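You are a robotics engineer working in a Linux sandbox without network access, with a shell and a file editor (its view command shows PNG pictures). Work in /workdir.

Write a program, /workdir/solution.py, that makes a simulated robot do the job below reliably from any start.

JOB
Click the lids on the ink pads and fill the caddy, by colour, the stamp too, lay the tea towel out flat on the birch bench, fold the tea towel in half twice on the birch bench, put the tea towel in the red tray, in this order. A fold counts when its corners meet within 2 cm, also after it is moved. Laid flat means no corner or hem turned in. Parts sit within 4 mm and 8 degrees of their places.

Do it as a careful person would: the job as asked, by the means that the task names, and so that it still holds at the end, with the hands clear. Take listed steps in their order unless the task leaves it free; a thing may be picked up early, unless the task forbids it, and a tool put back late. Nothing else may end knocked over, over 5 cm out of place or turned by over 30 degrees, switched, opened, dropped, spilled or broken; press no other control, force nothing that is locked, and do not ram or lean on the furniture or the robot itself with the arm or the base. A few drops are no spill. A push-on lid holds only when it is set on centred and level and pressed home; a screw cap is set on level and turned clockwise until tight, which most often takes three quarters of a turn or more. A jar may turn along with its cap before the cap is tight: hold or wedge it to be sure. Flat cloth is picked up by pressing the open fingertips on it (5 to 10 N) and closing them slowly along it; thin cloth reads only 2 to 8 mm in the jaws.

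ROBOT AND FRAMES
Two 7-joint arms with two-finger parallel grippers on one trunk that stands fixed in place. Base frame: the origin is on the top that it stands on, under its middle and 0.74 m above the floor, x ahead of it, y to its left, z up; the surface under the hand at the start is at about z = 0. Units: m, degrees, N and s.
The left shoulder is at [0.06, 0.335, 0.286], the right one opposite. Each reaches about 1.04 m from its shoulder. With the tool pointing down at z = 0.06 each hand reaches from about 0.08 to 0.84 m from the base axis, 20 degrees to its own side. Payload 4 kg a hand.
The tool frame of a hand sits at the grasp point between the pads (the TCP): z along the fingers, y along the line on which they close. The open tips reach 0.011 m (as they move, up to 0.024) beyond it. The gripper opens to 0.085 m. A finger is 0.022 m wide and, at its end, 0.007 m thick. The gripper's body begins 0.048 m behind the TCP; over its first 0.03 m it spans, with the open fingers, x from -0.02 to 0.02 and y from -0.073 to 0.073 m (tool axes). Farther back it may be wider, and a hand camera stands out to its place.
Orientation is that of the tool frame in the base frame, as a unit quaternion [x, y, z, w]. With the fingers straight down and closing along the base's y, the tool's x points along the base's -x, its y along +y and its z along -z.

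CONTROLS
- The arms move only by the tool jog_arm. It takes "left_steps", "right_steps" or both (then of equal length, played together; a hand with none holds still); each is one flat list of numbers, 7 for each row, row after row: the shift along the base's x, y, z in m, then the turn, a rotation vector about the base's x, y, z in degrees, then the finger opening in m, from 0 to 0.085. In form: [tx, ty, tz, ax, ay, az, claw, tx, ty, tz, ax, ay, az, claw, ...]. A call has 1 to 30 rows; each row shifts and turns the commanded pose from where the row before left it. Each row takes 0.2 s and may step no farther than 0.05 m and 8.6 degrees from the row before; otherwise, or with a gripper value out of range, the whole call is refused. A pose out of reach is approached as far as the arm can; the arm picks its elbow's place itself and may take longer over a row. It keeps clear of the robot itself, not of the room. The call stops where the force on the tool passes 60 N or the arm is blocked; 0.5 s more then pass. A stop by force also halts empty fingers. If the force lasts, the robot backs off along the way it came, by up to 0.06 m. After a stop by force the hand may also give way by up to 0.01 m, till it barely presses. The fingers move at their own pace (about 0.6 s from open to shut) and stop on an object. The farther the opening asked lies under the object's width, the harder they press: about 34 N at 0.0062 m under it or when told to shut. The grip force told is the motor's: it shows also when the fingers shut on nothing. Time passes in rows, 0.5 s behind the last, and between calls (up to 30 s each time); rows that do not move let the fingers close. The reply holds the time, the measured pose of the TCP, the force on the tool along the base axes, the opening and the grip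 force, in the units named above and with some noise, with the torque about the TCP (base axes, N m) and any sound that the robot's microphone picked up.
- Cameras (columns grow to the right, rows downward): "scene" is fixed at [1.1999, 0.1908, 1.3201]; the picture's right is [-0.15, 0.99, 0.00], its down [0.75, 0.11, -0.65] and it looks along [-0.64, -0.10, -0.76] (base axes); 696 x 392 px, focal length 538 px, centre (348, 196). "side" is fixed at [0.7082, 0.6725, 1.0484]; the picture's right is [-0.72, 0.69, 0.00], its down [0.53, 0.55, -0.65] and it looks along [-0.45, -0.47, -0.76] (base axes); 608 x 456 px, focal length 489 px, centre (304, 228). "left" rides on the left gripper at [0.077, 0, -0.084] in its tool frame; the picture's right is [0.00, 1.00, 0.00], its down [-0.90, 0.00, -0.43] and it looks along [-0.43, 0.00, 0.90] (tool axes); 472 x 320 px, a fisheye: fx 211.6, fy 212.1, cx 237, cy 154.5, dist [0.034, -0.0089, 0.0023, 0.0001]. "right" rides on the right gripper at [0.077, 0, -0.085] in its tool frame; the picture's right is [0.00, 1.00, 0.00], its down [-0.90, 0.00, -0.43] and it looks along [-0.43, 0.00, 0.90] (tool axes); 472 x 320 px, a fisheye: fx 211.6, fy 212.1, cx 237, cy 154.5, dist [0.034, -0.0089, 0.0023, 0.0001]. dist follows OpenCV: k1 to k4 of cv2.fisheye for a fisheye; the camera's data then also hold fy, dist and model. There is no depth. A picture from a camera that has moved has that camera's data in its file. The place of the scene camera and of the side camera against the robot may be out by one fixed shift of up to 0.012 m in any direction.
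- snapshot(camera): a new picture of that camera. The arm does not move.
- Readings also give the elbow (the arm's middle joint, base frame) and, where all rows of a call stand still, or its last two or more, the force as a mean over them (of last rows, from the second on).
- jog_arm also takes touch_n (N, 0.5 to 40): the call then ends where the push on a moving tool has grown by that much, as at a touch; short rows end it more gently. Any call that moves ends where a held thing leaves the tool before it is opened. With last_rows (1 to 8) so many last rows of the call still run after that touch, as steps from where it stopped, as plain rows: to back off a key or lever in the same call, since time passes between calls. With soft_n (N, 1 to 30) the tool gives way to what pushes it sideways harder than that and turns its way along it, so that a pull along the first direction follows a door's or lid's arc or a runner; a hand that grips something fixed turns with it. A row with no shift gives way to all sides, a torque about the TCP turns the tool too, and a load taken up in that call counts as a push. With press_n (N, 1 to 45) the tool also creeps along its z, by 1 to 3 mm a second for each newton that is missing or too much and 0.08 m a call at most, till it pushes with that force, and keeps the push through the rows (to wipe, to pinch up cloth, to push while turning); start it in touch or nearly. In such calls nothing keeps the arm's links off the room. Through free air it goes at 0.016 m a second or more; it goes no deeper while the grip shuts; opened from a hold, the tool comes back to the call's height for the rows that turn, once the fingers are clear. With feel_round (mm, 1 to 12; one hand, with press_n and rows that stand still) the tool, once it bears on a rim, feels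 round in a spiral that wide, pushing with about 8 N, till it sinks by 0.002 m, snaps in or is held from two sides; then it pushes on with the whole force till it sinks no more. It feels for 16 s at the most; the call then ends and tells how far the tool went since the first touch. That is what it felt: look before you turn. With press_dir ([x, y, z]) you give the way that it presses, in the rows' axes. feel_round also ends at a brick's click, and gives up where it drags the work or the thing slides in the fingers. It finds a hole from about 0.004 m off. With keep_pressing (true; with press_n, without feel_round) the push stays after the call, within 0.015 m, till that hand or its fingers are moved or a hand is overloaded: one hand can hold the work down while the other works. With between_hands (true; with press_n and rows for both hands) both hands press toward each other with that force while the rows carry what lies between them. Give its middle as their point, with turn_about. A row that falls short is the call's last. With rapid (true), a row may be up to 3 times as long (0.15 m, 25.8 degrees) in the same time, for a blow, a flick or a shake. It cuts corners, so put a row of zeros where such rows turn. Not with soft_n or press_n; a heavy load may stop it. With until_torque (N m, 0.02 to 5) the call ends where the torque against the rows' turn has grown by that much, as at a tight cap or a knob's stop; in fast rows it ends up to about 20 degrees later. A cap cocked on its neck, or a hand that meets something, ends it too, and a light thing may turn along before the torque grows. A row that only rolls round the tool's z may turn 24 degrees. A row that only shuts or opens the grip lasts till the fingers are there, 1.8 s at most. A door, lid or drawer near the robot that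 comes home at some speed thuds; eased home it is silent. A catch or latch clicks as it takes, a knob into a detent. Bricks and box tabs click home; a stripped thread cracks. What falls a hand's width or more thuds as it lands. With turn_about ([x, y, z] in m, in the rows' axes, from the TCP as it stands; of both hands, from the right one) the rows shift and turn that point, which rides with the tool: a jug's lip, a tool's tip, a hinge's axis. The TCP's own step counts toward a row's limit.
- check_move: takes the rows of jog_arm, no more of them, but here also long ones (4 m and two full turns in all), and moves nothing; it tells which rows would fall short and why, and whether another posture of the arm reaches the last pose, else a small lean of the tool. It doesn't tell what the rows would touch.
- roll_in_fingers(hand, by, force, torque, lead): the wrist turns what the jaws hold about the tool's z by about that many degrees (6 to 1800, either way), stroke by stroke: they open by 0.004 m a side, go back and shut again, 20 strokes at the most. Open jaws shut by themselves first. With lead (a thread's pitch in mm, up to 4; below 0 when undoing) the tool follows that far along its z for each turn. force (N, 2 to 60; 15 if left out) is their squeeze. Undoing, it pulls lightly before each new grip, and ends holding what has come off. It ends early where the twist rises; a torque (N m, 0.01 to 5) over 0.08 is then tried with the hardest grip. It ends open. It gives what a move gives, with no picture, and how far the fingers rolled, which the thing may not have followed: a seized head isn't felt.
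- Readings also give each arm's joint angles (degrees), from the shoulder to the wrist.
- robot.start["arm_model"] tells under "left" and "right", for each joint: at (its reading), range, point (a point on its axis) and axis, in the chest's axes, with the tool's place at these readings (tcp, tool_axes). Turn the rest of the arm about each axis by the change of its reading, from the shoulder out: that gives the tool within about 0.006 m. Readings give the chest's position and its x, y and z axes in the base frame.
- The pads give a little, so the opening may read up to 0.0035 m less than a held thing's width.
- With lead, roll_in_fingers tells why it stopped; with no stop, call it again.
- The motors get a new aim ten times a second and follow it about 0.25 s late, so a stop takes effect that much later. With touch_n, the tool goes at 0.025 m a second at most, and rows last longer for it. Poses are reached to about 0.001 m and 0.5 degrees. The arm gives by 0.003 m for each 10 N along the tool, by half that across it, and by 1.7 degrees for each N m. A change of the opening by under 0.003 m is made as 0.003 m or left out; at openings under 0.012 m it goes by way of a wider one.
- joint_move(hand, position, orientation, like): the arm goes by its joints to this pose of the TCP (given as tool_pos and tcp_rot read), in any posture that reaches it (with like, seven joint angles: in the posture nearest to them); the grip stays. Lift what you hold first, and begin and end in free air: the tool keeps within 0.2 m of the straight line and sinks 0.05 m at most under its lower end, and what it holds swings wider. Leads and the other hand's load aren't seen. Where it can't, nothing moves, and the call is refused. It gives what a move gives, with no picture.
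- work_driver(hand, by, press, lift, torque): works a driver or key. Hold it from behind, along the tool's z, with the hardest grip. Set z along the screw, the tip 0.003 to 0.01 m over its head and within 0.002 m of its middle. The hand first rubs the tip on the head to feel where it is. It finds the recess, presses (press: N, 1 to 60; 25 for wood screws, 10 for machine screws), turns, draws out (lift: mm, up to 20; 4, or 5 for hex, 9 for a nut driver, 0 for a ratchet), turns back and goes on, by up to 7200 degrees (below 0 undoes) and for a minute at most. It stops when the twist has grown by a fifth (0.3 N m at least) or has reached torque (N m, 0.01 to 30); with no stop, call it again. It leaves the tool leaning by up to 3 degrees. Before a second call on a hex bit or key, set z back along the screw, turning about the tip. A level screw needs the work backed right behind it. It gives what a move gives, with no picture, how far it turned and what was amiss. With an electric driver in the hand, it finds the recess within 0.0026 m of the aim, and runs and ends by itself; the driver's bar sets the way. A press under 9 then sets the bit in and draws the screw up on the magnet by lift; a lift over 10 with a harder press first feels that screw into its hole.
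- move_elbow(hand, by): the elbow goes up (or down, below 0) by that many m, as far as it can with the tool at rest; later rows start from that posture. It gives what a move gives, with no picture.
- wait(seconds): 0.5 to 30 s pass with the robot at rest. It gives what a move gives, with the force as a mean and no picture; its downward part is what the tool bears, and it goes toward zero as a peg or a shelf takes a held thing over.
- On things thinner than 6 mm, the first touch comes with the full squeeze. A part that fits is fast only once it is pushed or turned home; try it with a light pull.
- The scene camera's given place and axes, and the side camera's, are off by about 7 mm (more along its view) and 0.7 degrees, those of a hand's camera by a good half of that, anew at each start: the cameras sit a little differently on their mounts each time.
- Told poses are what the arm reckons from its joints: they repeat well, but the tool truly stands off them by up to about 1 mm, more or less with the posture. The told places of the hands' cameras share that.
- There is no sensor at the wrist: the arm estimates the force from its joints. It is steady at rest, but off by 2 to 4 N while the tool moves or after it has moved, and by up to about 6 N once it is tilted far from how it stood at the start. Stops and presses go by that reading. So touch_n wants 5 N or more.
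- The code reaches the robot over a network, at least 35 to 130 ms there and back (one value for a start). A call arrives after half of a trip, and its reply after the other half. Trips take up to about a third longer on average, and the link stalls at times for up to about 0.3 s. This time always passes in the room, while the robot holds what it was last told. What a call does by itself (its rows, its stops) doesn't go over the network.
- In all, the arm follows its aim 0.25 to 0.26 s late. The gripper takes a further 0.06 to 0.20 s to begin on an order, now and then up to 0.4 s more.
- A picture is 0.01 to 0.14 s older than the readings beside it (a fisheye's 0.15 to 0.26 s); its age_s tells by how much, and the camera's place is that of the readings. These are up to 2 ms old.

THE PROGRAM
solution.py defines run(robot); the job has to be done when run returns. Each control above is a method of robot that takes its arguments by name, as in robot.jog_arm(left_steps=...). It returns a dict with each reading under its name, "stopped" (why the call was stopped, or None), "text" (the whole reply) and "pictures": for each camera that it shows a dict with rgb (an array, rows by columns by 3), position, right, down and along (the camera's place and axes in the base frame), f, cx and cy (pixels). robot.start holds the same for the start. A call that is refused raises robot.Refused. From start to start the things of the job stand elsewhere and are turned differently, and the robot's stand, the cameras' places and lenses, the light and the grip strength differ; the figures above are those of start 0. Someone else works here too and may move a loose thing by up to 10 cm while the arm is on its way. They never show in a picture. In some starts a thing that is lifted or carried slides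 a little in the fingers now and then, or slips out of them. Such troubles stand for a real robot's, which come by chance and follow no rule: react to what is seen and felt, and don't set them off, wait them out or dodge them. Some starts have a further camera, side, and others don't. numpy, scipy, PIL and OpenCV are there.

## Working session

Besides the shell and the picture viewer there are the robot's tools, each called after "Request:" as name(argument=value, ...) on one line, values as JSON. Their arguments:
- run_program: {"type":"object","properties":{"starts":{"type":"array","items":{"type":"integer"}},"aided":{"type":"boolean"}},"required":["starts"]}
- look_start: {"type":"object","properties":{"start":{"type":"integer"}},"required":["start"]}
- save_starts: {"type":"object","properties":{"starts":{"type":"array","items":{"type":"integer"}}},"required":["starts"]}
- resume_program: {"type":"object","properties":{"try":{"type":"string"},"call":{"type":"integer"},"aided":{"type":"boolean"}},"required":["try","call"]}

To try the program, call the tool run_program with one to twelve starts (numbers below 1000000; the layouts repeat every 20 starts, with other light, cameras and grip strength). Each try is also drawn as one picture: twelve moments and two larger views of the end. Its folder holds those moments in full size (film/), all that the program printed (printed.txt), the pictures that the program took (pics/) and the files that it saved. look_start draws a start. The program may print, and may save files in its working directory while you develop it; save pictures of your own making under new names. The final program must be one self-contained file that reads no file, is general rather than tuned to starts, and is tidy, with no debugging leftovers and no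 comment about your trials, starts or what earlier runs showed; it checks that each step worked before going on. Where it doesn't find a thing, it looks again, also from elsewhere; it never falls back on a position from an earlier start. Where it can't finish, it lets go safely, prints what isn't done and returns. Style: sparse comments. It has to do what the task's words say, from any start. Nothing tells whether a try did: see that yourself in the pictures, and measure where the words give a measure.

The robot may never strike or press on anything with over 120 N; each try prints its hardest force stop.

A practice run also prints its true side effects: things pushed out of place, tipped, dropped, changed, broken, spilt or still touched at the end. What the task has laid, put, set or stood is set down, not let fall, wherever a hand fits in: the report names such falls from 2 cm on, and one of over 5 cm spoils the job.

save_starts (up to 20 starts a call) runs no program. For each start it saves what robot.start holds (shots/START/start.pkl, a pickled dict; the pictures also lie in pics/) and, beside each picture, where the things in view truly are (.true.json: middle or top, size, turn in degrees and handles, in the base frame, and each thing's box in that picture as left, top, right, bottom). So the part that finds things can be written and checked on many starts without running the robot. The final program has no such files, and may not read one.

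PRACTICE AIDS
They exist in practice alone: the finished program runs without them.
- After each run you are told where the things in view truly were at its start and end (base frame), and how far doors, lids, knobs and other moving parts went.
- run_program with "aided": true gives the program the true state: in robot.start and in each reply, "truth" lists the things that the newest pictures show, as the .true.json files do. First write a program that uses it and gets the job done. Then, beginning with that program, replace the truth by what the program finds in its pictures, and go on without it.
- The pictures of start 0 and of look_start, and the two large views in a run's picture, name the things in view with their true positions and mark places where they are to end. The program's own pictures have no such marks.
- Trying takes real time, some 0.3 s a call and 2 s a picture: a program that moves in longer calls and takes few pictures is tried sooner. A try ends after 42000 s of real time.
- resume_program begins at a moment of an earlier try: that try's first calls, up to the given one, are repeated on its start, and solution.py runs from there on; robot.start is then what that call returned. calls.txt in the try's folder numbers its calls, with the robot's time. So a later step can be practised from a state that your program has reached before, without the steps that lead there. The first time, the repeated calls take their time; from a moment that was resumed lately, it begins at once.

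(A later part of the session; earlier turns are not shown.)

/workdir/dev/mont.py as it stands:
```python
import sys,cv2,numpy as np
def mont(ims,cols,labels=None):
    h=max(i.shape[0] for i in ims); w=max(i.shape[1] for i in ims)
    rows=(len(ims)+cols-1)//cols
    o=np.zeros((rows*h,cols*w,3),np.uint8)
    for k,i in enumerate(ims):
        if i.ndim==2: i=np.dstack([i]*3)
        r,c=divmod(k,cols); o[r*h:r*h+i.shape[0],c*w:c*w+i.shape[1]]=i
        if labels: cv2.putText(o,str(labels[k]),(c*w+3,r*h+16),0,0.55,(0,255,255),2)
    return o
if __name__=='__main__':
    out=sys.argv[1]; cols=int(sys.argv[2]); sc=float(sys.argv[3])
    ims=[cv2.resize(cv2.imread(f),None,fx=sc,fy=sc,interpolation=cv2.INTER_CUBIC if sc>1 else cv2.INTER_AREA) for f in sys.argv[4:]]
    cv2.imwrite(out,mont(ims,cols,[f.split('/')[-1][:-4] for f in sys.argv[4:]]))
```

View /workdir/tmp/a.png

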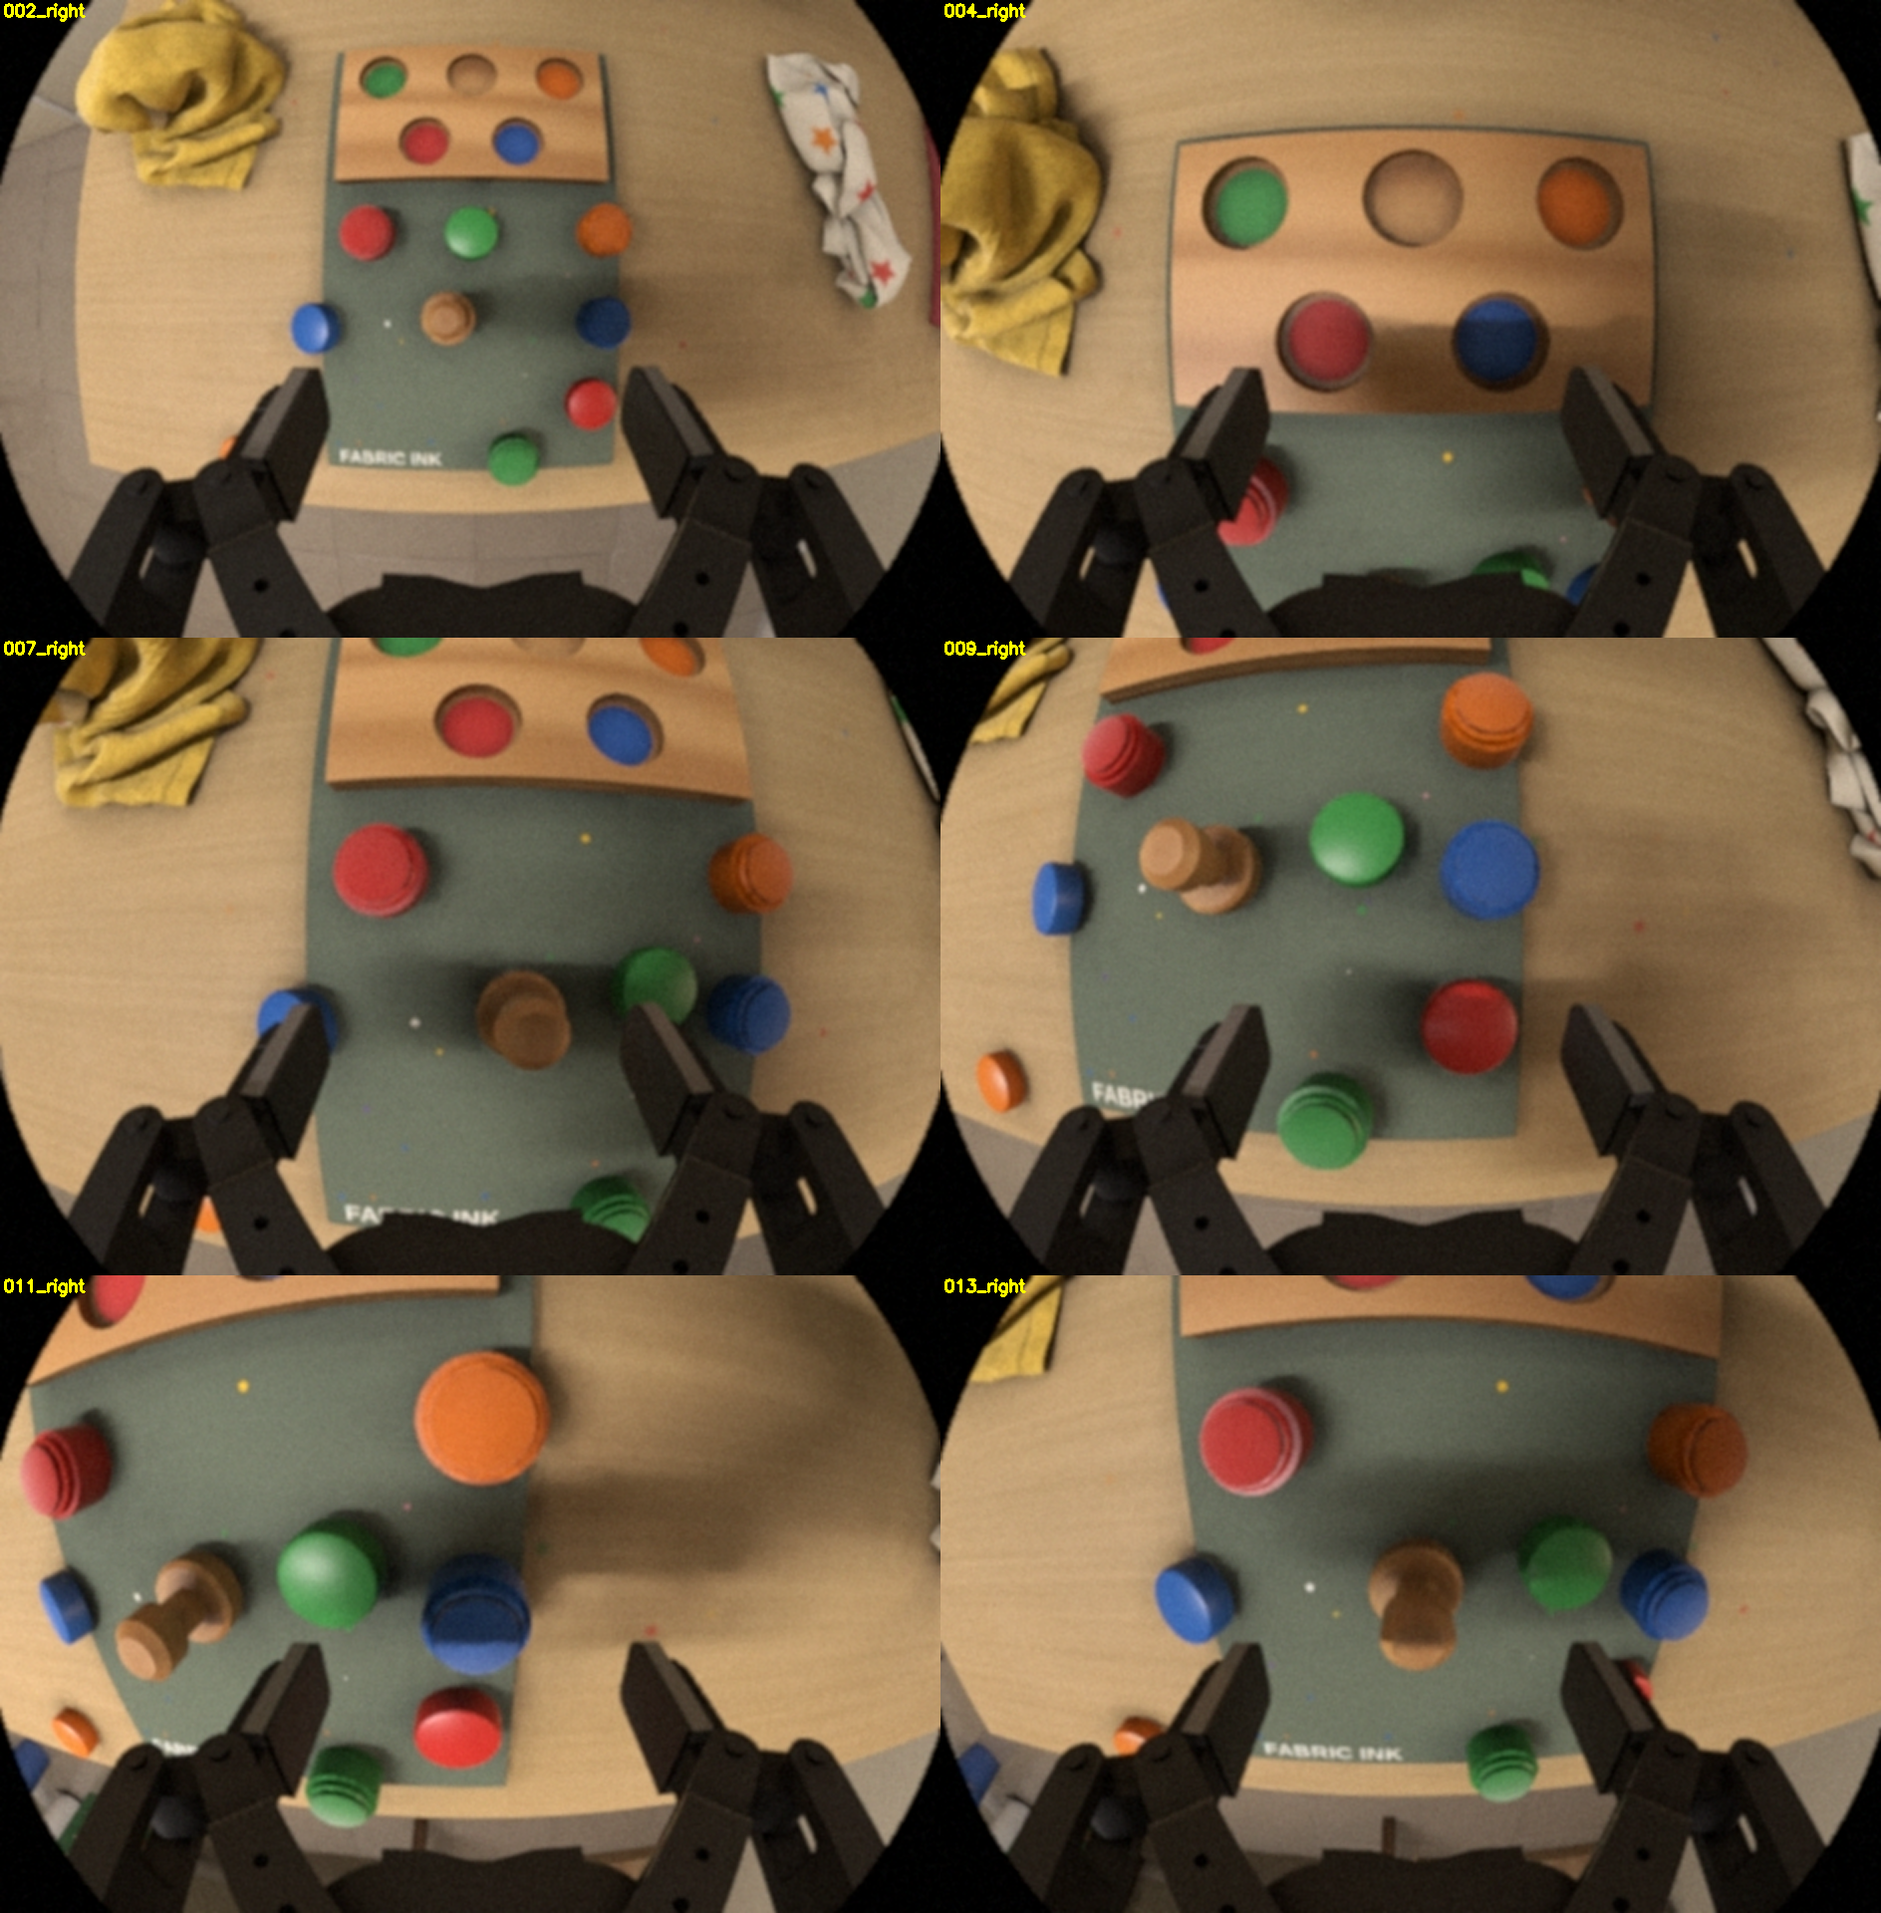

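```bash
cd /workdir; python3 dev/mont.py tmp/a.png 2 2 $(ls runs/002_start0/pics/*left.png | tail -2)
```

```text
(no output)
```

View /workdir/tmp/a.png

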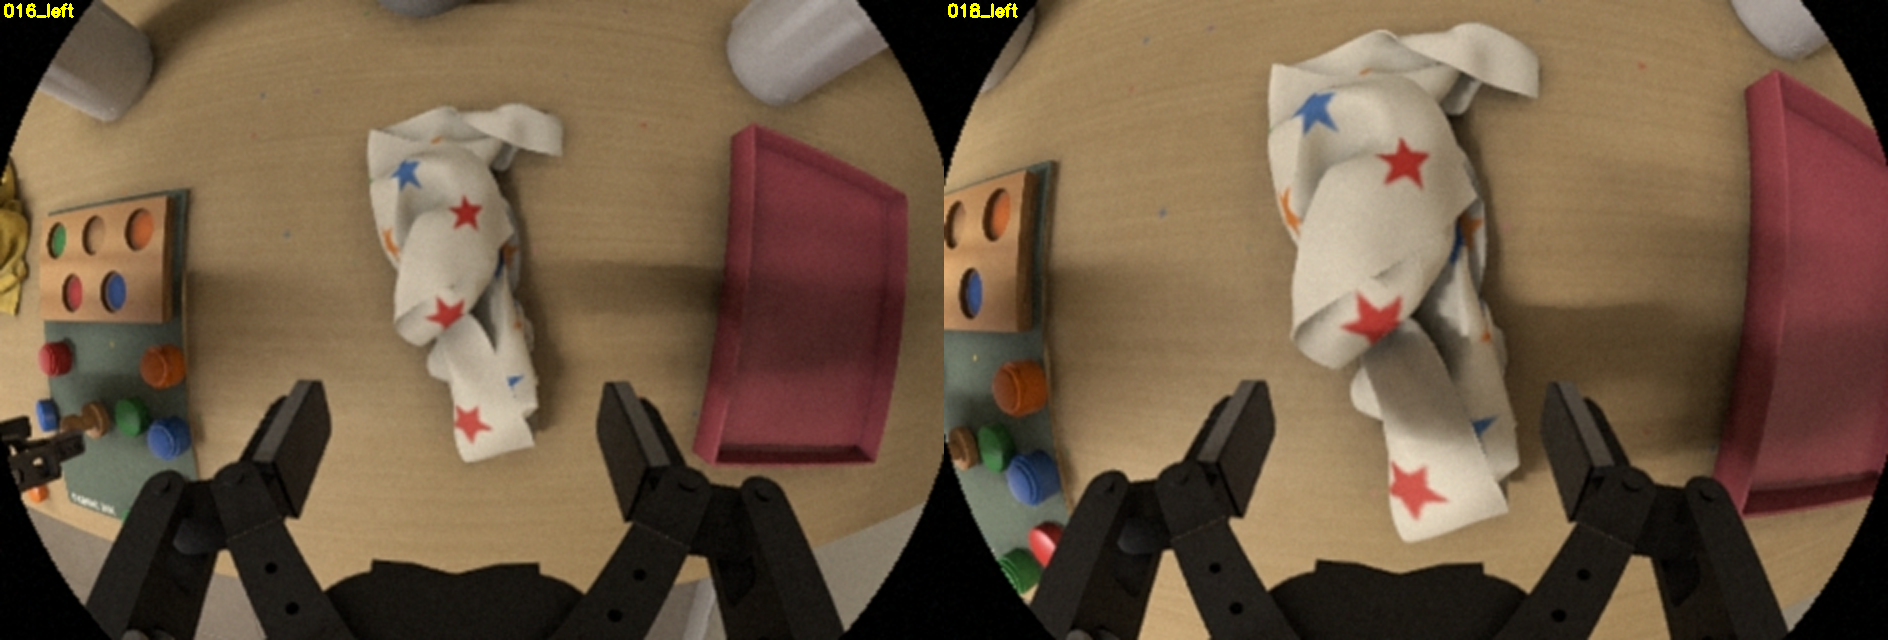

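View /workdir/runs/002_start0/film.png

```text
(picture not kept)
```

```bash
cd /workdir; mkdir -p src exp; cat > src/a_core.py <<'E'
"""Caps the ink pads, fills the caddy, then spreads, folds and trays the tea towel."""
import itertools

import cv2
import numpy as np
from scipy import ndimage, optimize
from scipy.spatial.transform import Rotation as Rot

HANDS = ("left", "right")
SIDE = {"left": 1.0, "right": -1.0}
OTHER = {"left": "right", "right": "left"}
OPEN = 0.085
UP = np.array([0.0, 0.0, 1.0])


class Trouble(Exception):
    """A step did not work."""


# ---------------------------------------------------------------- geometry

def norm(v):
    return float(np.linalg.norm(v))


def unit(v):
    return np.asarray(v, float) / max(norm(v), 1e-9)


def at(xy, z):
    return np.array([xy[0], xy[1], z], float)


def heading(deg):
    return np.array([np.cos(np.radians(deg)), np.sin(np.radians(deg))])


def bearing(v):
    return float(np.degrees(np.arctan2(v[1], v[0])))


def wrap(deg, period=360.0):
    return (deg + period / 2) % period - period / 2


def down(yaw=0.0, lean=0.0):
    """Fingers down; a positive lean swings the tips toward the camera's side."""
    return Rot.from_euler("ZY", [yaw, 180.0 + lean], degrees=True)


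class View:
    """A picture with its camera model."""

    def __init__(self, pic):
        self.rgb = np.ascontiguousarray(pic["rgb"], np.uint8)
        self.pos = np.array(pic["position"], float)
        self.axes = np.array([pic["right"], pic["down"], pic["along"]], float)
        self.f = np.array([pic["f"], pic.get("fy", pic["f"])], float)
        self.c = np.array([pic["cx"], pic["cy"]], float) - 0.5
        self.fisheye = pic.get("model") == "fisheye"
        self.dist = np.array(pic["dist"], float)[:4] if self.fisheye else np.zeros(4)

    def _bend(self, t):
        k, s = self.dist, t * t
        return t * (1 + s * (k[0] + s * (k[1] + s * (k[2] + s * k[3]))))

    def project(self, points):
        q = (np.asarray(points, float) - self.pos) @ self.axes.T
        if not self.fisheye:
            return q[..., :2] / np.maximum(q[..., 2:], 1e-3) * self.f + self.c
        r = np.maximum(np.hypot(q[..., 0], q[..., 1]), 1e-9)
        scale = self._bend(np.arctan2(r, q[..., 2])) / r
        return q[..., :2] * scale[..., None] * self.f + self.c

    def rays(self, pixels):
        m = (np.asarray(pixels, float) - self.c) / self.f
        r = np.maximum(np.linalg.norm(m, axis=-1, keepdims=True), 1e-9)
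        t = r if self.fisheye else np.arctan(r)
        for _ in range(6 if self.fisheye else 0):
            t = t * r / self._bend(t)
        return np.concatenate([m / r * np.sin(t), np.cos(t)], -1) @ self.axes

    def on_plane(self, pixels, z):
        d = self.rays(pixels)
        return self.pos + d * (z - self.pos[2]) / np.minimum(d[..., 2:], -1e-3)


# ---------------------------------------------------------------- the robot

class Arms:
    """Absolute moves and pictures on top of the robot's relative rows."""

    def __init__(self, robot):
        self.robot = robot
        self.now = dict(robot.start)
        self.claw = {h: 0.0 if self.now[h + "_grasp_force"] > 5 else min(OPEN, self.gap(h)) for h in HANDS}

    def pos(self, hand):
        return np.array(self.now[hand + "_tool_pos"], float)

    def rot(self, hand):
        return Rot.from_quat(self.now[hand + "_tcp_rot"])

    def gap(self, hand):
        return float(self.now[hand + "_finger_gap"])

    def force(self, hand):
        return np.array(self.now[hand + "_ft_force"], float)

    def call(self, name, **args):
        reply = getattr(self.robot, name)(**args)
        self.now.update(reply)
        return reply

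    def look(self, camera):
        return View(self.call("snapshot", camera=camera)["pictures"][camera])

    def wait(self, seconds):
        return self.call("wait", seconds=seconds)

    def rows(self, rows, **options):
        count = len(next(iter(rows.values())))
        for i in range(0, count, 30):
            steps = {h + "_steps": [float(x) for x in np.ravel(r[i:i + 30])] for h, r in rows.items()}
            reply = self.call("jog_arm", **steps, **options)
            if reply["stopped"]:
                break
        return reply

    def follow(self, paths, speed=0.22, spin=40.0, **options):
        """paths: hand -> list of (position, rotation or None); the hands pass them together."""
        rows = {h: [] for h in paths}
        last = {h: (self.pos(h), self.rot(h)) for h in paths}
        for poses in zip(*paths.values()):
            legs = {}
            for h, (p, r) in zip(paths, poses):
                r = last[h][1] if r is None else r
                legs[h] = np.r_[p - last[h][0], (r * last[h][1].inv()).as_rotvec(degrees=True)]
                last[h] = (np.asarray(p, float), r)
            seconds = max(max(norm(d[:3]) / speed, norm(d[3:]) / spin) for d in legs.values())
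            n = max(1, int(np.ceil(seconds / 0.2)))
            for h, d in legs.items():
                rows[h] += [np.r_[d / n, self.claw[h]]] * n
        return self.rows(rows, **options)

    def move(self, hand, position, rotation=None, **options):
        return self.follow({hand: [(np.asarray(position, float), rotation)]}, **options)

    def shift(self, hand, delta, **options):
        return self.move(hand, self.pos(hand) + delta, **options)

    def grip(self, hands, opening, steps=1, hold=0, **options):
        rows = {}
        for h in [hands] if isinstance(hands, str) else hands:
            ramp = np.linspace(min(OPEN, max(self.gap(h), 0.0)), opening, steps + 1)[1:]
            rows[h] = [np.r_[np.zeros(6), g] for g in list(ramp) + [opening] * hold]
            self.claw[h] = opening
        return self.rows(rows, **options)

E
cat > exp/dbg.py <<'E'

import pickle as _pk
def brief(a,h,tag=''):
    t=a.now['text']
    extra=[l for l in t.split('\n') if not l.startswith(('left','right','chest','clock'))]
    print(tag,'t',a.now['clock'],a.now[h+'_tool_pos'],'F',a.now[h+'_ft_force'],'gap',a.gap(h),a.now[h+'_grasp_force'],a.now['stopped'],extra)
def truth(a,name):
    return [t for t in a.now.get('truth',[]) if t['name']==name]
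E
cat > exp/e1.py <<'E'
def run(robot):
    a=Arms(robot); h='right'
    a.move(h,[0.43,-0.315,0.15],down()); a.look(h)
    for k in range(3):
        a.move(h,[0.43,-0.315,0.15],down()); print(a.now[h+'_tool_pos'],a.now[h+'_tcp_rot'])
    for k in range(3):
        a.grip(h,0.085); print('z',a.now[h+'_tool_pos'],a.now[h+'_tcp_rot'])
    for i,off in ((0,0.0),(3,0.002),(1,0.001)):
        a.look('scene');a.look('right')
        if i==0: L0=[t['centre'] for t in truth(a,'ink pad lid')]; P0=[t['centre'] for t in truth(a,'round ink pad')]; print(L0,P0)
        lid=L0[i]; pad=P0[i]
        a.claw[h]=0.055
        a.move(h,at(lid,0.08),down())
        a.move(h,at(lid,lid[2]+0.016),down()); brief(a,h,'at lid')
        a.grip(h,0.03,hold=2); brief(a,h,'grip')
        a.move(h,at(lid,0.09),down()); a.look(h); brief(a,h,'up')
        print([t for t in truth(a,'ink pad lid') if t['centre'][2]>0.04])
        pad=np.array(pad)+[off,0,0]
        a.move(h,at(pad,0.09),down())
        a.move(h,at(pad,0.064),down()); a.look(h); brief(a,h,'over')
        for k in range(14):
            a.rows({h:[[0,0,-0.002,0,0,0,0.03]]}); brief(a,h,'d')
            if a.force(h)[2]>42: break
        a.look(h)
        print([t for t in a.now['truth'] if 'ink pad' in t['name'] and norm(np.array(t['centre'])[:2]-pad[:2])<0.02])
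        a.grip(h,0.055); brief(a,h,'open')
        a.move(h,at(pad,0.09),down()); a.look(h)
        print([t for t in a.now['truth'] if 'ink pad' in t['name'] and norm(np.array(t['centre'])[:2]-pad[:2])<0.02])
    for g in (0.085,0.055,0.037,0.02,0.0):
        a.claw[h]=g
        a.move(h,[0.45,-0.1,0.09],down())
        a.move(h,[0.45,-0.1,0.035],down())
        a.move(h,[0.45,-0.1,0.0],down(),touch_n=6,speed=0.01); brief(a,h,'table')
E
cat > b.sh <<'E'
#!/bin/bash
cd /workdir; cat "$@" > solution.py; python3 -m py_compile solution.py
E
chmod +x b.sh; ./b.sh src/a_core.py exp/dbg.py exp/e1.py
```

```text
(no output)
```

Request:
run_program(starts=[0], aided=true)

```text
start 0: the program ran to its end; ended at 113 s after 107 calls; force stops 0; side effects: none; picture: runs/003_start0/film.png
truly, at the start (base frame, m): round ink pad middle [0.352, -0.387, 0.02], turned 90.0 degrees; round ink pad middle [0.413, -0.222, 0.02], turned -4.0 degrees; round ink pad middle [0.511, -0.285, 0.02], turned -11.0 degrees; round ink pad middle [0.349, -0.221, 0.02], turned -155.0 degrees; star stamp middle [0.41, -0.331, 0.031], turned 76.0 degrees; ink pad lid middle [0.472, -0.229, 0.014], turned 96.0 degrees; ink pad lid middle [0.418, -0.428, 0.014], turned -73.0 degrees; ink pad lid middle [0.352, -0.315, 0.014], turned -90.0 degrees; ink pad lid middle [0.523, -0.5, 0.008], turned -140.0 degrees; tea towel middle [0.275, 0.039, 0.023], its own corners [[0.381, 0.094, 0.001], [0.293, 0.033, 0.001], [0.182, 0.112, 0.001], [0.245, 0.072, 0.019]], 17% lying open; birch bench top [0.165, 0.03, 0.0], turned 90.0 degrees; towel tray top [0.301, 0.362, 0.004], turned 81.0 degrees; red tray middle [0.301, 0.362, 0.018], turned 81.0 degrees; ink board middle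 [0.36, -0.315, 0.003], turned 90.0 degrees; ink caddy middle [0.258, -0.315, 0.013], turned 90.0 degrees
truly, at the end (base frame, m): round ink pad middle [0.354, -0.388, 0.02], turned 91.0 degrees; round ink pad middle [0.416, -0.223, 0.02], turned -6.0 degrees; round ink pad middle [0.511, -0.285, 0.02], turned -11.0 degrees; round ink pad middle [0.353, -0.222, 0.02], turned -156.0 degrees; star stamp middle [0.41, -0.331, 0.031], turned 76.0 degrees; ink pad lid middle [0.354, -0.388, 0.034], turned 99.0 degrees; ink pad lid middle [0.416, -0.223, 0.035], turned -74.0 degrees; ink pad lid middle [0.352, -0.315, 0.014], turned -90.0 degrees; ink pad lid middle [0.353, -0.222, 0.034], turned -144.0 degrees; tea towel middle [0.275, 0.039, 0.023], its own corners [[0.381, 0.094, 0.001], [0.293, 0.033, 0.001], [0.182, 0.112, 0.001], [0.245, 0.072, 0.019]], 17% lying open; birch bench top [0.165, 0.03, 0.0], turned 90.0 degrees; towel tray top [0.301, 0.362, 0.004], turned 81.0 degrees; ink board middle [0.36, -0.315, 0.003], turned 90.0 degrees; ink caddy middle [0.258, -0.315, 0.013], turned 90.0 degrees; red tray middle [0.301, 0.362, 0.018], turned 81.0 degrees
e': [0.416, -0.222, 0.036], 'size': [0.037, 0.037, 0.016], 'yaw': -73.0, 'tilt': 4, 'foot_top_z': [0.027, 0.046]}]
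open t 85.7 [0.416, -0.2214, 0.0476] F [-0.8, -0.9, -0.6] gap 0.0547 0.3 None []
[{'name': 'round ink pad', 'centre': [0.416, -0.223, 0.02], 'size': [0.036, 0.036, 0.028], 'yaw': -6.0, 'tilt': 0, 'foot_top_z': [0.006, 0.035]}, {'name': 'ink pad lid', 'centre': [0.416, -0.223, 0.035], 'size': [0.037, 0.037, 0.016], 'yaw': -74.0, 'tilt': 0, 'foot_top_z': [0.027, 0.043]}]
table t 93.7 [0.4505, -0.1001, 0.0106] F [-1.6, -2.9, 0.1] gap 0.0853 0.1 stopped in row 16 (right hand): the force on the tool changed by as much as was asked; the commanded pose now lies on the row's line, as far along as the tool got ["stopped in row 16 (right hand): the force on the tool changed by as much as was asked; the commanded pose now lies on the row's line, as far along as the tool got"]
table t 99.3 [0.4504, -0.1002, 0.0194] F [0.0, -1.8, -1.0] gap 0.0547 0.1 stopped in row 11 (right hand): the force on the tool changed by as much as was asked; the commanded pose now lies on the row's line, as far along as the tool got ["stopped in row 11 (right hand): the force on the tool changed by as much as was asked; the commanded pose now lies on the row's line, as far along as the tool got"]
table t 104.0 [0.4501, -0.0997, 0.0225] F [0.6, -1.6, -0.4] gap 0.0367 0.1 stopped in row 10 (right hand): the force on the tool changed by as much as was asked; the commanded pose now lies on the row's line, as far along as the tool got ["stopped in row 10 (right hand): the force on the tool changed by as much as was asked; the commanded pose now lies on the row's line, as far along as the tool got"]
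table t 108.2 [0.4501, -0.0995, 0.0238] F [0.0, -1.7, 0.4] gap 0.0202 0.1 stopped in row 8 (right hand): the force on the tool changed by as much as was asked; the commanded pose now lies on the row's line, as far along as the tool got ["stopped in row 8 (right hand): the force on the tool changed by as much as was asked; the commanded pose now lies on the row's line, as far along as the tool got"]
table t 112.6 [0.4506, -0.1, 0.0235] F [-1.2, -1.6, 0.3] gap 0.0 27.0 stopped in row 9 (right hand): the force on the tool changed by as much as was asked; the commanded pose now lies on the row's line, as far along as the tool got ["stopped in row 9 (right hand): the force on the tool changed by as much as was asked; the commanded pose now lies on the row's line, as far along as the tool got"]
```

```bash
cd /workdir; head -42 $(ls -d runs/* | tail -1)/printed.txt | cut -c1-330
```

```text
[0.43, -0.3149, 0.1496] [0.001, 1.0, 0.001, 0.0]
[0.4295, -0.3151, 0.1496] [-0.002, 1.0, -0.003, 0.001]
[0.4295, -0.3151, 0.1494] [-0.002, 1.0, -0.002, 0.0]
z [0.4295, -0.3151, 0.1494] [-0.002, 1.0, -0.002, 0.0]
z [0.4296, -0.3152, 0.1494] [-0.002, 1.0, 0.003, 0.0]
z [0.4295, -0.3152, 0.1494] [-0.002, 1.0, 0.003, 0.0]
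[[0.472, -0.229, 0.014], [0.418, -0.428, 0.014], [0.352, -0.315, 0.014], [0.523, -0.5, 0.008]] [[0.352, -0.387, 0.02], [0.413, -0.222, 0.02], [0.511, -0.285, 0.02], [0.349, -0.221, 0.02]]
at lid t 11.6 [0.4715, -0.2292, 0.0301] F [-0.1, -1.3, -0.6] gap 0.0551 0.1 None []
grip t 14.5 [0.4713, -0.2282, 0.0305] F [0.4, -1.6, -1.3] gap 0.0364 32.6 None []
up t 15.5 [0.4726, -0.2288, 0.09] F [0.5, -0.7, -1.5] gap 0.0364 33.1 None ['taken']
[{'name': 'ink pad lid', 'centre': [0.473, -0.229, 0.073], 'size': [0.037, 0.037, 0.016], 'yaw': 95.0, 'tilt': 0, 'foot_top_z': [0.065, 0.081]}]
over t 18.8 [0.3518, -0.3869, 0.0638] F [-1.3, 0.0, -0.9] gap 0.0364 32.8 None ['taken']
d t 20.5 [0.3507, -0.3867, 0.0617] F [-0.8, 0.0, -0.8] gap 0.0364 32.7 None []
d t 21.3 [0.351, -0.3871, 0.0601] F [-0.9, -0.5, -0.7] gap 0.0364 32.7 None []
d t 22.1 [0.3512, -0.3871, 0.0583] F [-0.3, -0.9, -0.4] gap 0.0364 33.2 None []
d t 22.9 [0.351, -0.3872, 0.056] F [0.5, -1.0, -1.8] gap 0.0364 33.2 None []
d t 23.7 [0.3509, -0.3869, 0.0542] F [-0.5, -1.4, -1.1] gap 0.0364 32.2 None []
d t 24.6 [0.3512, -0.3872, 0.0523] F [-0.4, -0.2, -0.7] gap 0.0364 33.0 None []
d t 25.4 [0.3516, -0.3873, 0.0518] F [-0.5, -0.8, 3.0] gap 0.0364 32.8 None []
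d t 26.2 [0.3519, -0.3874, 0.0516] F [-1.1, -0.3, 7.4] gap 0.0364 32.8 None []
d t 27.0 [0.352, -0.3874, 0.0514] F [-1.3, -0.1, 12.9] gap 0.0364 32.7 None []
d t 27.8 [0.352, -0.3875, 0.0502] F [-2.4, 0.8, 16.5] gap 0.0364 33.2 None ['heard: snap']
d t 28.7 [0.3524, -0.3876, 0.0497] F [-2.4, 0.4, 20.5] gap 0.0364 32.9 None []
d t 29.5 [0.3527, -0.3875, 0.0481] F [-2.4, -0.1, 19.4] gap 0.0364 32.8 None []
d t 30.4 [0.3531, -0.3877, 0.0469] F [-3.1, -1.4, 22.8] gap 0.036 32.5 None []
d t 31.2 [0.3532, -0.3878, 0.0468] F [-2.7, 0.3, 26.2] gap 0.036 32.3 None []
[{'name': 'round ink pad', 'centre': [0.353, -0.388, 0.02], 'size': [0.036, 0.036, 0.028], 'yaw': 91.0, 'tilt': 0, 'foot_top_z': [0.006, 0.034]}, {'name': 'ink pad lid', 'centre': [0.353, -0.388, 0.034], 'size': [0.037, 0.037, 0.016], 'yaw': 99.0, 'tilt': 0, 'foot_top_z': [0.026, 0.042]}]
open t 33.4 [0.3534, -0.3878, 0.0471] F [-0.1, -1.5, -1.5] gap 0.0551 0.1 None []
[{'name': 'round ink pad', 'centre': [0.353, -0.388, 0.02], 'size': [0.036, 0.036, 0.028], 'yaw': 91.0, 'tilt': 0, 'foot_top_z': [0.006, 0.035]}, {'name': 'ink pad lid', 'centre': [0.353, -0.388, 0.034], 'size': [0.037, 0.037, 0.016], 'yaw': 99.0, 'tilt': 0, 'foot_top_z': [0.026, 0.042]}]
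at lid t 37.5 [0.5228, -0.4998, 0.0247] F [-1.0, -1.7, 0.0] gap 0.0551 0.1 None []
grip t 39.1 [0.5229, -0.5, 0.0247] F [-1.1, -1.8, 0.4] gap 0.036 26.2 None []
up t 40.2 [0.5226, -0.4995, 0.0899] F [0.3, -1.9, -2.0] gap 0.036 26.4 None ['taken']
[{'name': 'ink pad lid', 'centre': [0.523, -0.499, 0.073], 'size': [0.037, 0.037, 0.016], 'yaw': -141.0, 'tilt': 0, 'foot_top_z': [0.065, 0.082]}]
over t 43.4 [0.3512, -0.2217, 0.0635] F [-0.5, -2.1, -1.9] gap 0.036 26.2 None ['taken']
d t 44.3 [0.3519, -0.2215, 0.0617] F [0.1, -2.3, -1.2] gap 0.036 26.4 None []
d t 45.1 [0.3518, -0.2216, 0.0595] F [-0.3, -1.9, -0.5] gap 0.036 26.5 None []
d t 46.0 [0.3518, -0.2213, 0.0582] F [-1.2, -1.0, 2.0] gap 0.036 26.3 None []
d t 47.0 [0.3518, -0.2214, 0.056] F [-0.6, -1.8, 0.1] gap 0.036 25.6 None []
d t 47.8 [0.3518, -0.2211, 0.0547] F [-1.2, -2.0, 3.2] gap 0.036 26.2 None []
d t 48.6 [0.3522, -0.2209, 0.0542] F [-1.0, -2.2, 7.5] gap 0.036 26.2 None []
d t 49.6 [0.3518, -0.2211, 0.0524] F [-1.2, 0.3, 6.0] gap 0.036 25.9 None []
d t 50.4 [0.3519, -0.2207, 0.0519] F [-1.6, -0.7, 9.2] gap 0.036 25.9 None []
```

```bash
cd /workdir; grep -n "heard" runs/003_start0/printed.txt | cut -c1-200; python3 - <<'E'
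import re
s=open('src/a_core.py').read()
s=s.replace('''        self.claw = {h: 0.0 if''','''        self.aim = {h: (self.pos(h), self.rot(h)) for h in HANDS}
        self.claw = {h: 0.0 if''')
s=s.replace('''            reply = self.call("jog_arm", **steps, **options)
            if reply["stopped"]:
                break
        return reply
''','''            reply = self.call("jog_arm", **steps, **options)
            for h, r in rows.items():
                self._track(h, r[i:i + 30], reply["stopped"] or "press_n" in options)
            if reply["stopped"]:
                break
        return reply

    def _track(self, hand, rows, lost):
        """Follow the commanded pose, which the next rows start from."""
        p, r = self.aim[hand]
        for row in rows:
            p, r = p + row[:3], Rot.from_rotvec(row[3:6], degrees=True) * r
        miss, turn = self.pos(hand) - p, (self.rot(hand) * r.inv()).as_rotvec()
        loaded = norm(self.force(hand)) > 7
        trust = 1.0 if lost else 0.0 if loaded or 0.002 < norm(miss) < 0.006 else 0.3 if norm(miss) <= 0.002 else 1.0
        self.aim[hand] = (p + trust * miss, Rot.from_rotvec(trust * turn) * r)
''')
s=s.replace('''last = {h: (self.pos(h), self.rot(h)) for h in paths}''','''last = {h: self.aim[h] for h in paths}''')
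s=s.replace('''return self.move(hand, self.pos(hand) + delta, **options)''','''return self.move(hand, self.aim[hand][0] + delta, **options)''')
open('src/a_core.py','w').write(s)
E
cat > exp/dbg.py <<'E'

import pickle as _pk, time as _tm
_T0=_tm.time()
def log(*x):
    with np.printoptions(precision=4,suppress=True,linewidth=200), open('log.txt','a') as f: print(*x,file=f)
def brief(a,h,tag=''):
    t=a.now['text']
    extra=[l[:150] for l in t.split('\n') if not l.startswith(('left','right','chest','clock','taken'))]
    log(tag,h,'t',a.now['clock'],'rt %.0f'%(_tm.time()-_T0),a.now[h+'_tool_pos'],'F',a.now[h+'_ft_force'],'gap',a.gap(h),a.now[h+'_grasp_force'],extra)
def truth(a,name):
    return [t for t in a.now.get('truth',[]) if t['name']==name]
_N=[0]
def film(a,tag,cams=('side',)):
    for c in cams:
        v=a.look(c); _N[0]+=1
        cv2.imwrite('f%03d_%s.jpg'%(_N[0],tag),v.rgb[...,::-1])
    t=truth(a,'tea towel')
    if t: log('  TOWEL',tag,t[0]['own_corners'],t[0].get('lies_open'),t[0].get('top_z'),{k:v for k,v in t[0].items() if k not in('name','centre','corners','top_z','own_corners','lies_open')})
    return np.array(t[0]['own_corners']) if t else None
E
cat > exp/e2.py <<'E'
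def run(robot):
    a=Arms(robot); h='left'
    a.move('right',[0.4,-0.3,0.25],down())
    C=film(a,'start')
    c=C[2]+[-0.008,-0.012,0]
    a.claw[h]=0.05
    a.move(h,at(c,0.1),down(60)); film(a,'over',[h])
    a.move(h,at(c,0.03),down(60))
    a.move(h,at(c,0.01),touch_n=6,speed=0.02); brief(a,h,'touch')
    a.grip(h,0.05,hold=4,press_n=7); brief(a,h,'press')
    a.grip(h,0.0,steps=8,hold=2,press_n=7); brief(a,h,'shut'); film(a,'shut',[h])
    a.move(h,at(c,0.08),speed=0.1); brief(a,h,'up'); film(a,'up',[h])
    a.move(h,[0.28,0.05,0.3],speed=0.15); brief(a,h,'up'); film(a,'up')
    a.move(h,[0.28,0.05,0.58],speed=0.15); brief(a,h,'up'); film(a,'up',['side','scene'])
    a.move('right',[0.28,-0.2,0.25],down(-90,60)); brief(a,'right','view'); film(a,'view',['right','scene'])
    a.wait(2); film(a,'view',['right'])
E
./b.sh src/a_core.py exp/dbg.py exp/e2.py
cat > dev/last.sh <<'E'
#!/bin/bash
# usage: last.sh [cols] [scale] [nth from last] [glob]
cd /workdir; d=$(ls -d runs/* | sort -V | tail -${3:-1} | head -1); echo $d; cut -c1-260 $d/log.txt; python3 dev/mont.py tmp/a.png ${1:-3} ${2:-0.8} $d/${4:-f*.jpg}
E
chmod +x dev/last.sh
```

```text
22:d t 27.8 [0.352, -0.3875, 0.0502] F [-2.4, 0.8, 16.5] gap 0.0364 33.2 None ['heard: snap']
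43:d t 51.2 [0.3511, -0.2207, 0.0502] F [-1.6, -1.4, 11.1] gap 0.036 26.0 None ['heard: snap']
```

Request:
run_program(starts=[0], aided=true)

```text
start 0: the program ran to its end; ended at 31 s after 21 calls; force stops 0; side effects: towel is still touched; picture: runs/004_start0/film.png
truly, at the start (base frame, m): round ink pad middle [0.352, -0.387, 0.02], turned 90.0 degrees; round ink pad middle [0.413, -0.222, 0.02], turned -4.0 degrees; round ink pad middle [0.511, -0.285, 0.02], turned -11.0 degrees; round ink pad middle [0.349, -0.221, 0.02], turned -155.0 degrees; star stamp middle [0.41, -0.331, 0.031], turned 76.0 degrees; ink pad lid middle [0.472, -0.229, 0.014], turned 96.0 degrees; ink pad lid middle [0.418, -0.428, 0.014], turned -73.0 degrees; ink pad lid middle [0.352, -0.315, 0.014], turned -90.0 degrees; ink pad lid middle [0.523, -0.5, 0.008], turned -140.0 degrees; tea towel middle [0.275, 0.039, 0.023], its own corners [[0.381, 0.094, 0.001], [0.293, 0.033, 0.001], [0.182, 0.112, 0.001], [0.245, 0.072, 0.019]], 17% lying open; birch bench top [0.165, 0.03, 0.0], turned 90.0 degrees; towel tray top [0.301, 0.362, 0.004], turned 81.0 degrees; red tray middle [0.301, 0.362, 0.018], turned 81.0 degrees; ink board middle [0.36, -0.315, 0.003], turned 90.0 degrees; ink caddy middle [0.258, -0.315, 0.013], turned 90.0 degrees
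truly, at the end (base frame, m): round ink pad middle [0.352, -0.387, 0.02], turned 90.0 degrees; round ink pad middle [0.413, -0.222, 0.02], turned -4.0 degrees; round ink pad middle [0.511, -0.285, 0.02], turned -11.0 degrees; round ink pad middle [0.349, -0.221, 0.02], turned -155.0 degrees; star stamp middle [0.41, -0.331, 0.031], turned 76.0 degrees; ink pad lid middle [0.472, -0.229, 0.014], turned 96.0 degrees; ink pad lid middle [0.418, -0.428, 0.014], turned -73.0 degrees; ink pad lid middle [0.352, -0.315, 0.014], turned -90.0 degrees; ink pad lid middle [0.523, -0.5, 0.008], turned -140.0 degrees; tea towel middle [0.267, 0.019, 0.279], its own corners [[0.257, 0.086, 0.026], [0.224, 0.022, 0.138], [0.288, 0.063, 0.528], [0.276, 0.014, 0.25]], 10% lying open; birch bench top [0.165, 0.03, 0.0], turned 90.0 degrees; towel tray top [0.301, 0.362, 0.004], turned 81.0 degrees; ink caddy middle [0.258, -0.315, 0.013], turned 90.0 degrees; ink board middle [0.36, -0.315, 0.003], turned 90.0 degrees; yellow t-shirt middle [0.209, -0.57, 0.032], its own corners (two of the hem, then the upper outer ends) [[0.205, -0.491, 0.001], [0.213, -0.563, 0.001], [0.111, -0.619, 0.001], [0.286, -0.515, 0.001]], the middle of its top edge [0.187, -0.654, 0.005], 20% lying open
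```

```bash
cd /workdir; dev/last.sh 3 0.8
```

```text
runs/004_start0
  TOWEL start [[0.381, 0.094, 0.001], [0.293, 0.033, 0.001], [0.182, 0.112, 0.001], [0.245, 0.072, 0.019]] 0.17 0.063 {}
  TOWEL over [[0.381, 0.094, 0.001], [0.293, 0.033, 0.001], [0.182, 0.112, 0.001], [0.245, 0.072, 0.019]] 0.17 0.063 {}
touch left t 6.6 rt 14 [0.174, 0.1002, 0.0201] F [-2.1, 1.3, 2.4] gap 0.0504 0.4 ["stopped in row 4 (left hand): the force on the tool changed by as much as was asked; the commanded pose now lies on the row's line, as far along as th"]
press left t 8.2 rt 15 [0.174, 0.1001, 0.0199] F [-1.7, 1.7, 7.2] gap 0.0508 0.7 []
shut left t 17.0 rt 53 [0.174, 0.0997, 0.023] F [-1.8, 1.8, 6.3] gap 0.0022 34.0 []
  TOWEL shut [[0.381, 0.094, 0.001], [0.293, 0.033, 0.001], [0.182, 0.112, 0.015], [0.245, 0.072, 0.021]] 0.16 0.064 {}
up left t 18.4 rt 59 [0.1747, 0.1006, 0.0783] F [-1.1, -0.5, -0.7] gap 0.0022 33.5 []
  TOWEL up [[0.381, 0.095, 0.001], [0.293, 0.033, 0.001], [0.183, 0.113, 0.07], [0.242, 0.066, 0.027]] 0.16 0.082 {}
up left t 21.1 rt 72 [0.2802, 0.0501, 0.2991] F [-2.3, 0.5, -0.9] gap 0.0022 34.3 []
  TOWEL up [[0.379, 0.095, 0.001], [0.292, 0.035, 0.001], [0.288, 0.063, 0.291], [0.307, -0.031, 0.019]] 0.1 0.303 {}
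up left t 23.8 rt 85 [0.28, 0.0499, 0.5355] F [-1.8, 0.5, -0.9] gap 0.0022 33.6 []
  TOWEL up [[0.248, 0.084, 0.027], [0.238, -0.038, 0.139], [0.288, 0.063, 0.528], [0.272, 0.022, 0.25]] 0.1 0.539 {}
view right t 27.5 rt 100 [0.2803, -0.1996, 0.2502] F [0.3, -0.7, 0.1] gap 0.0853 0.0 []
  TOWEL view [[0.25, 0.081, 0.026], [0.226, 0.02, 0.138], [0.288, 0.063, 0.528], [0.276, 0.014, 0.25]] 0.1 0.54 {}
  TOWEL view [[0.257, 0.086, 0.026], [0.224, 0.021, 0.138], [0.288, 0.063, 0.528], [0.276, 0.014, 0.25]] 0.1 0.539 {}
```

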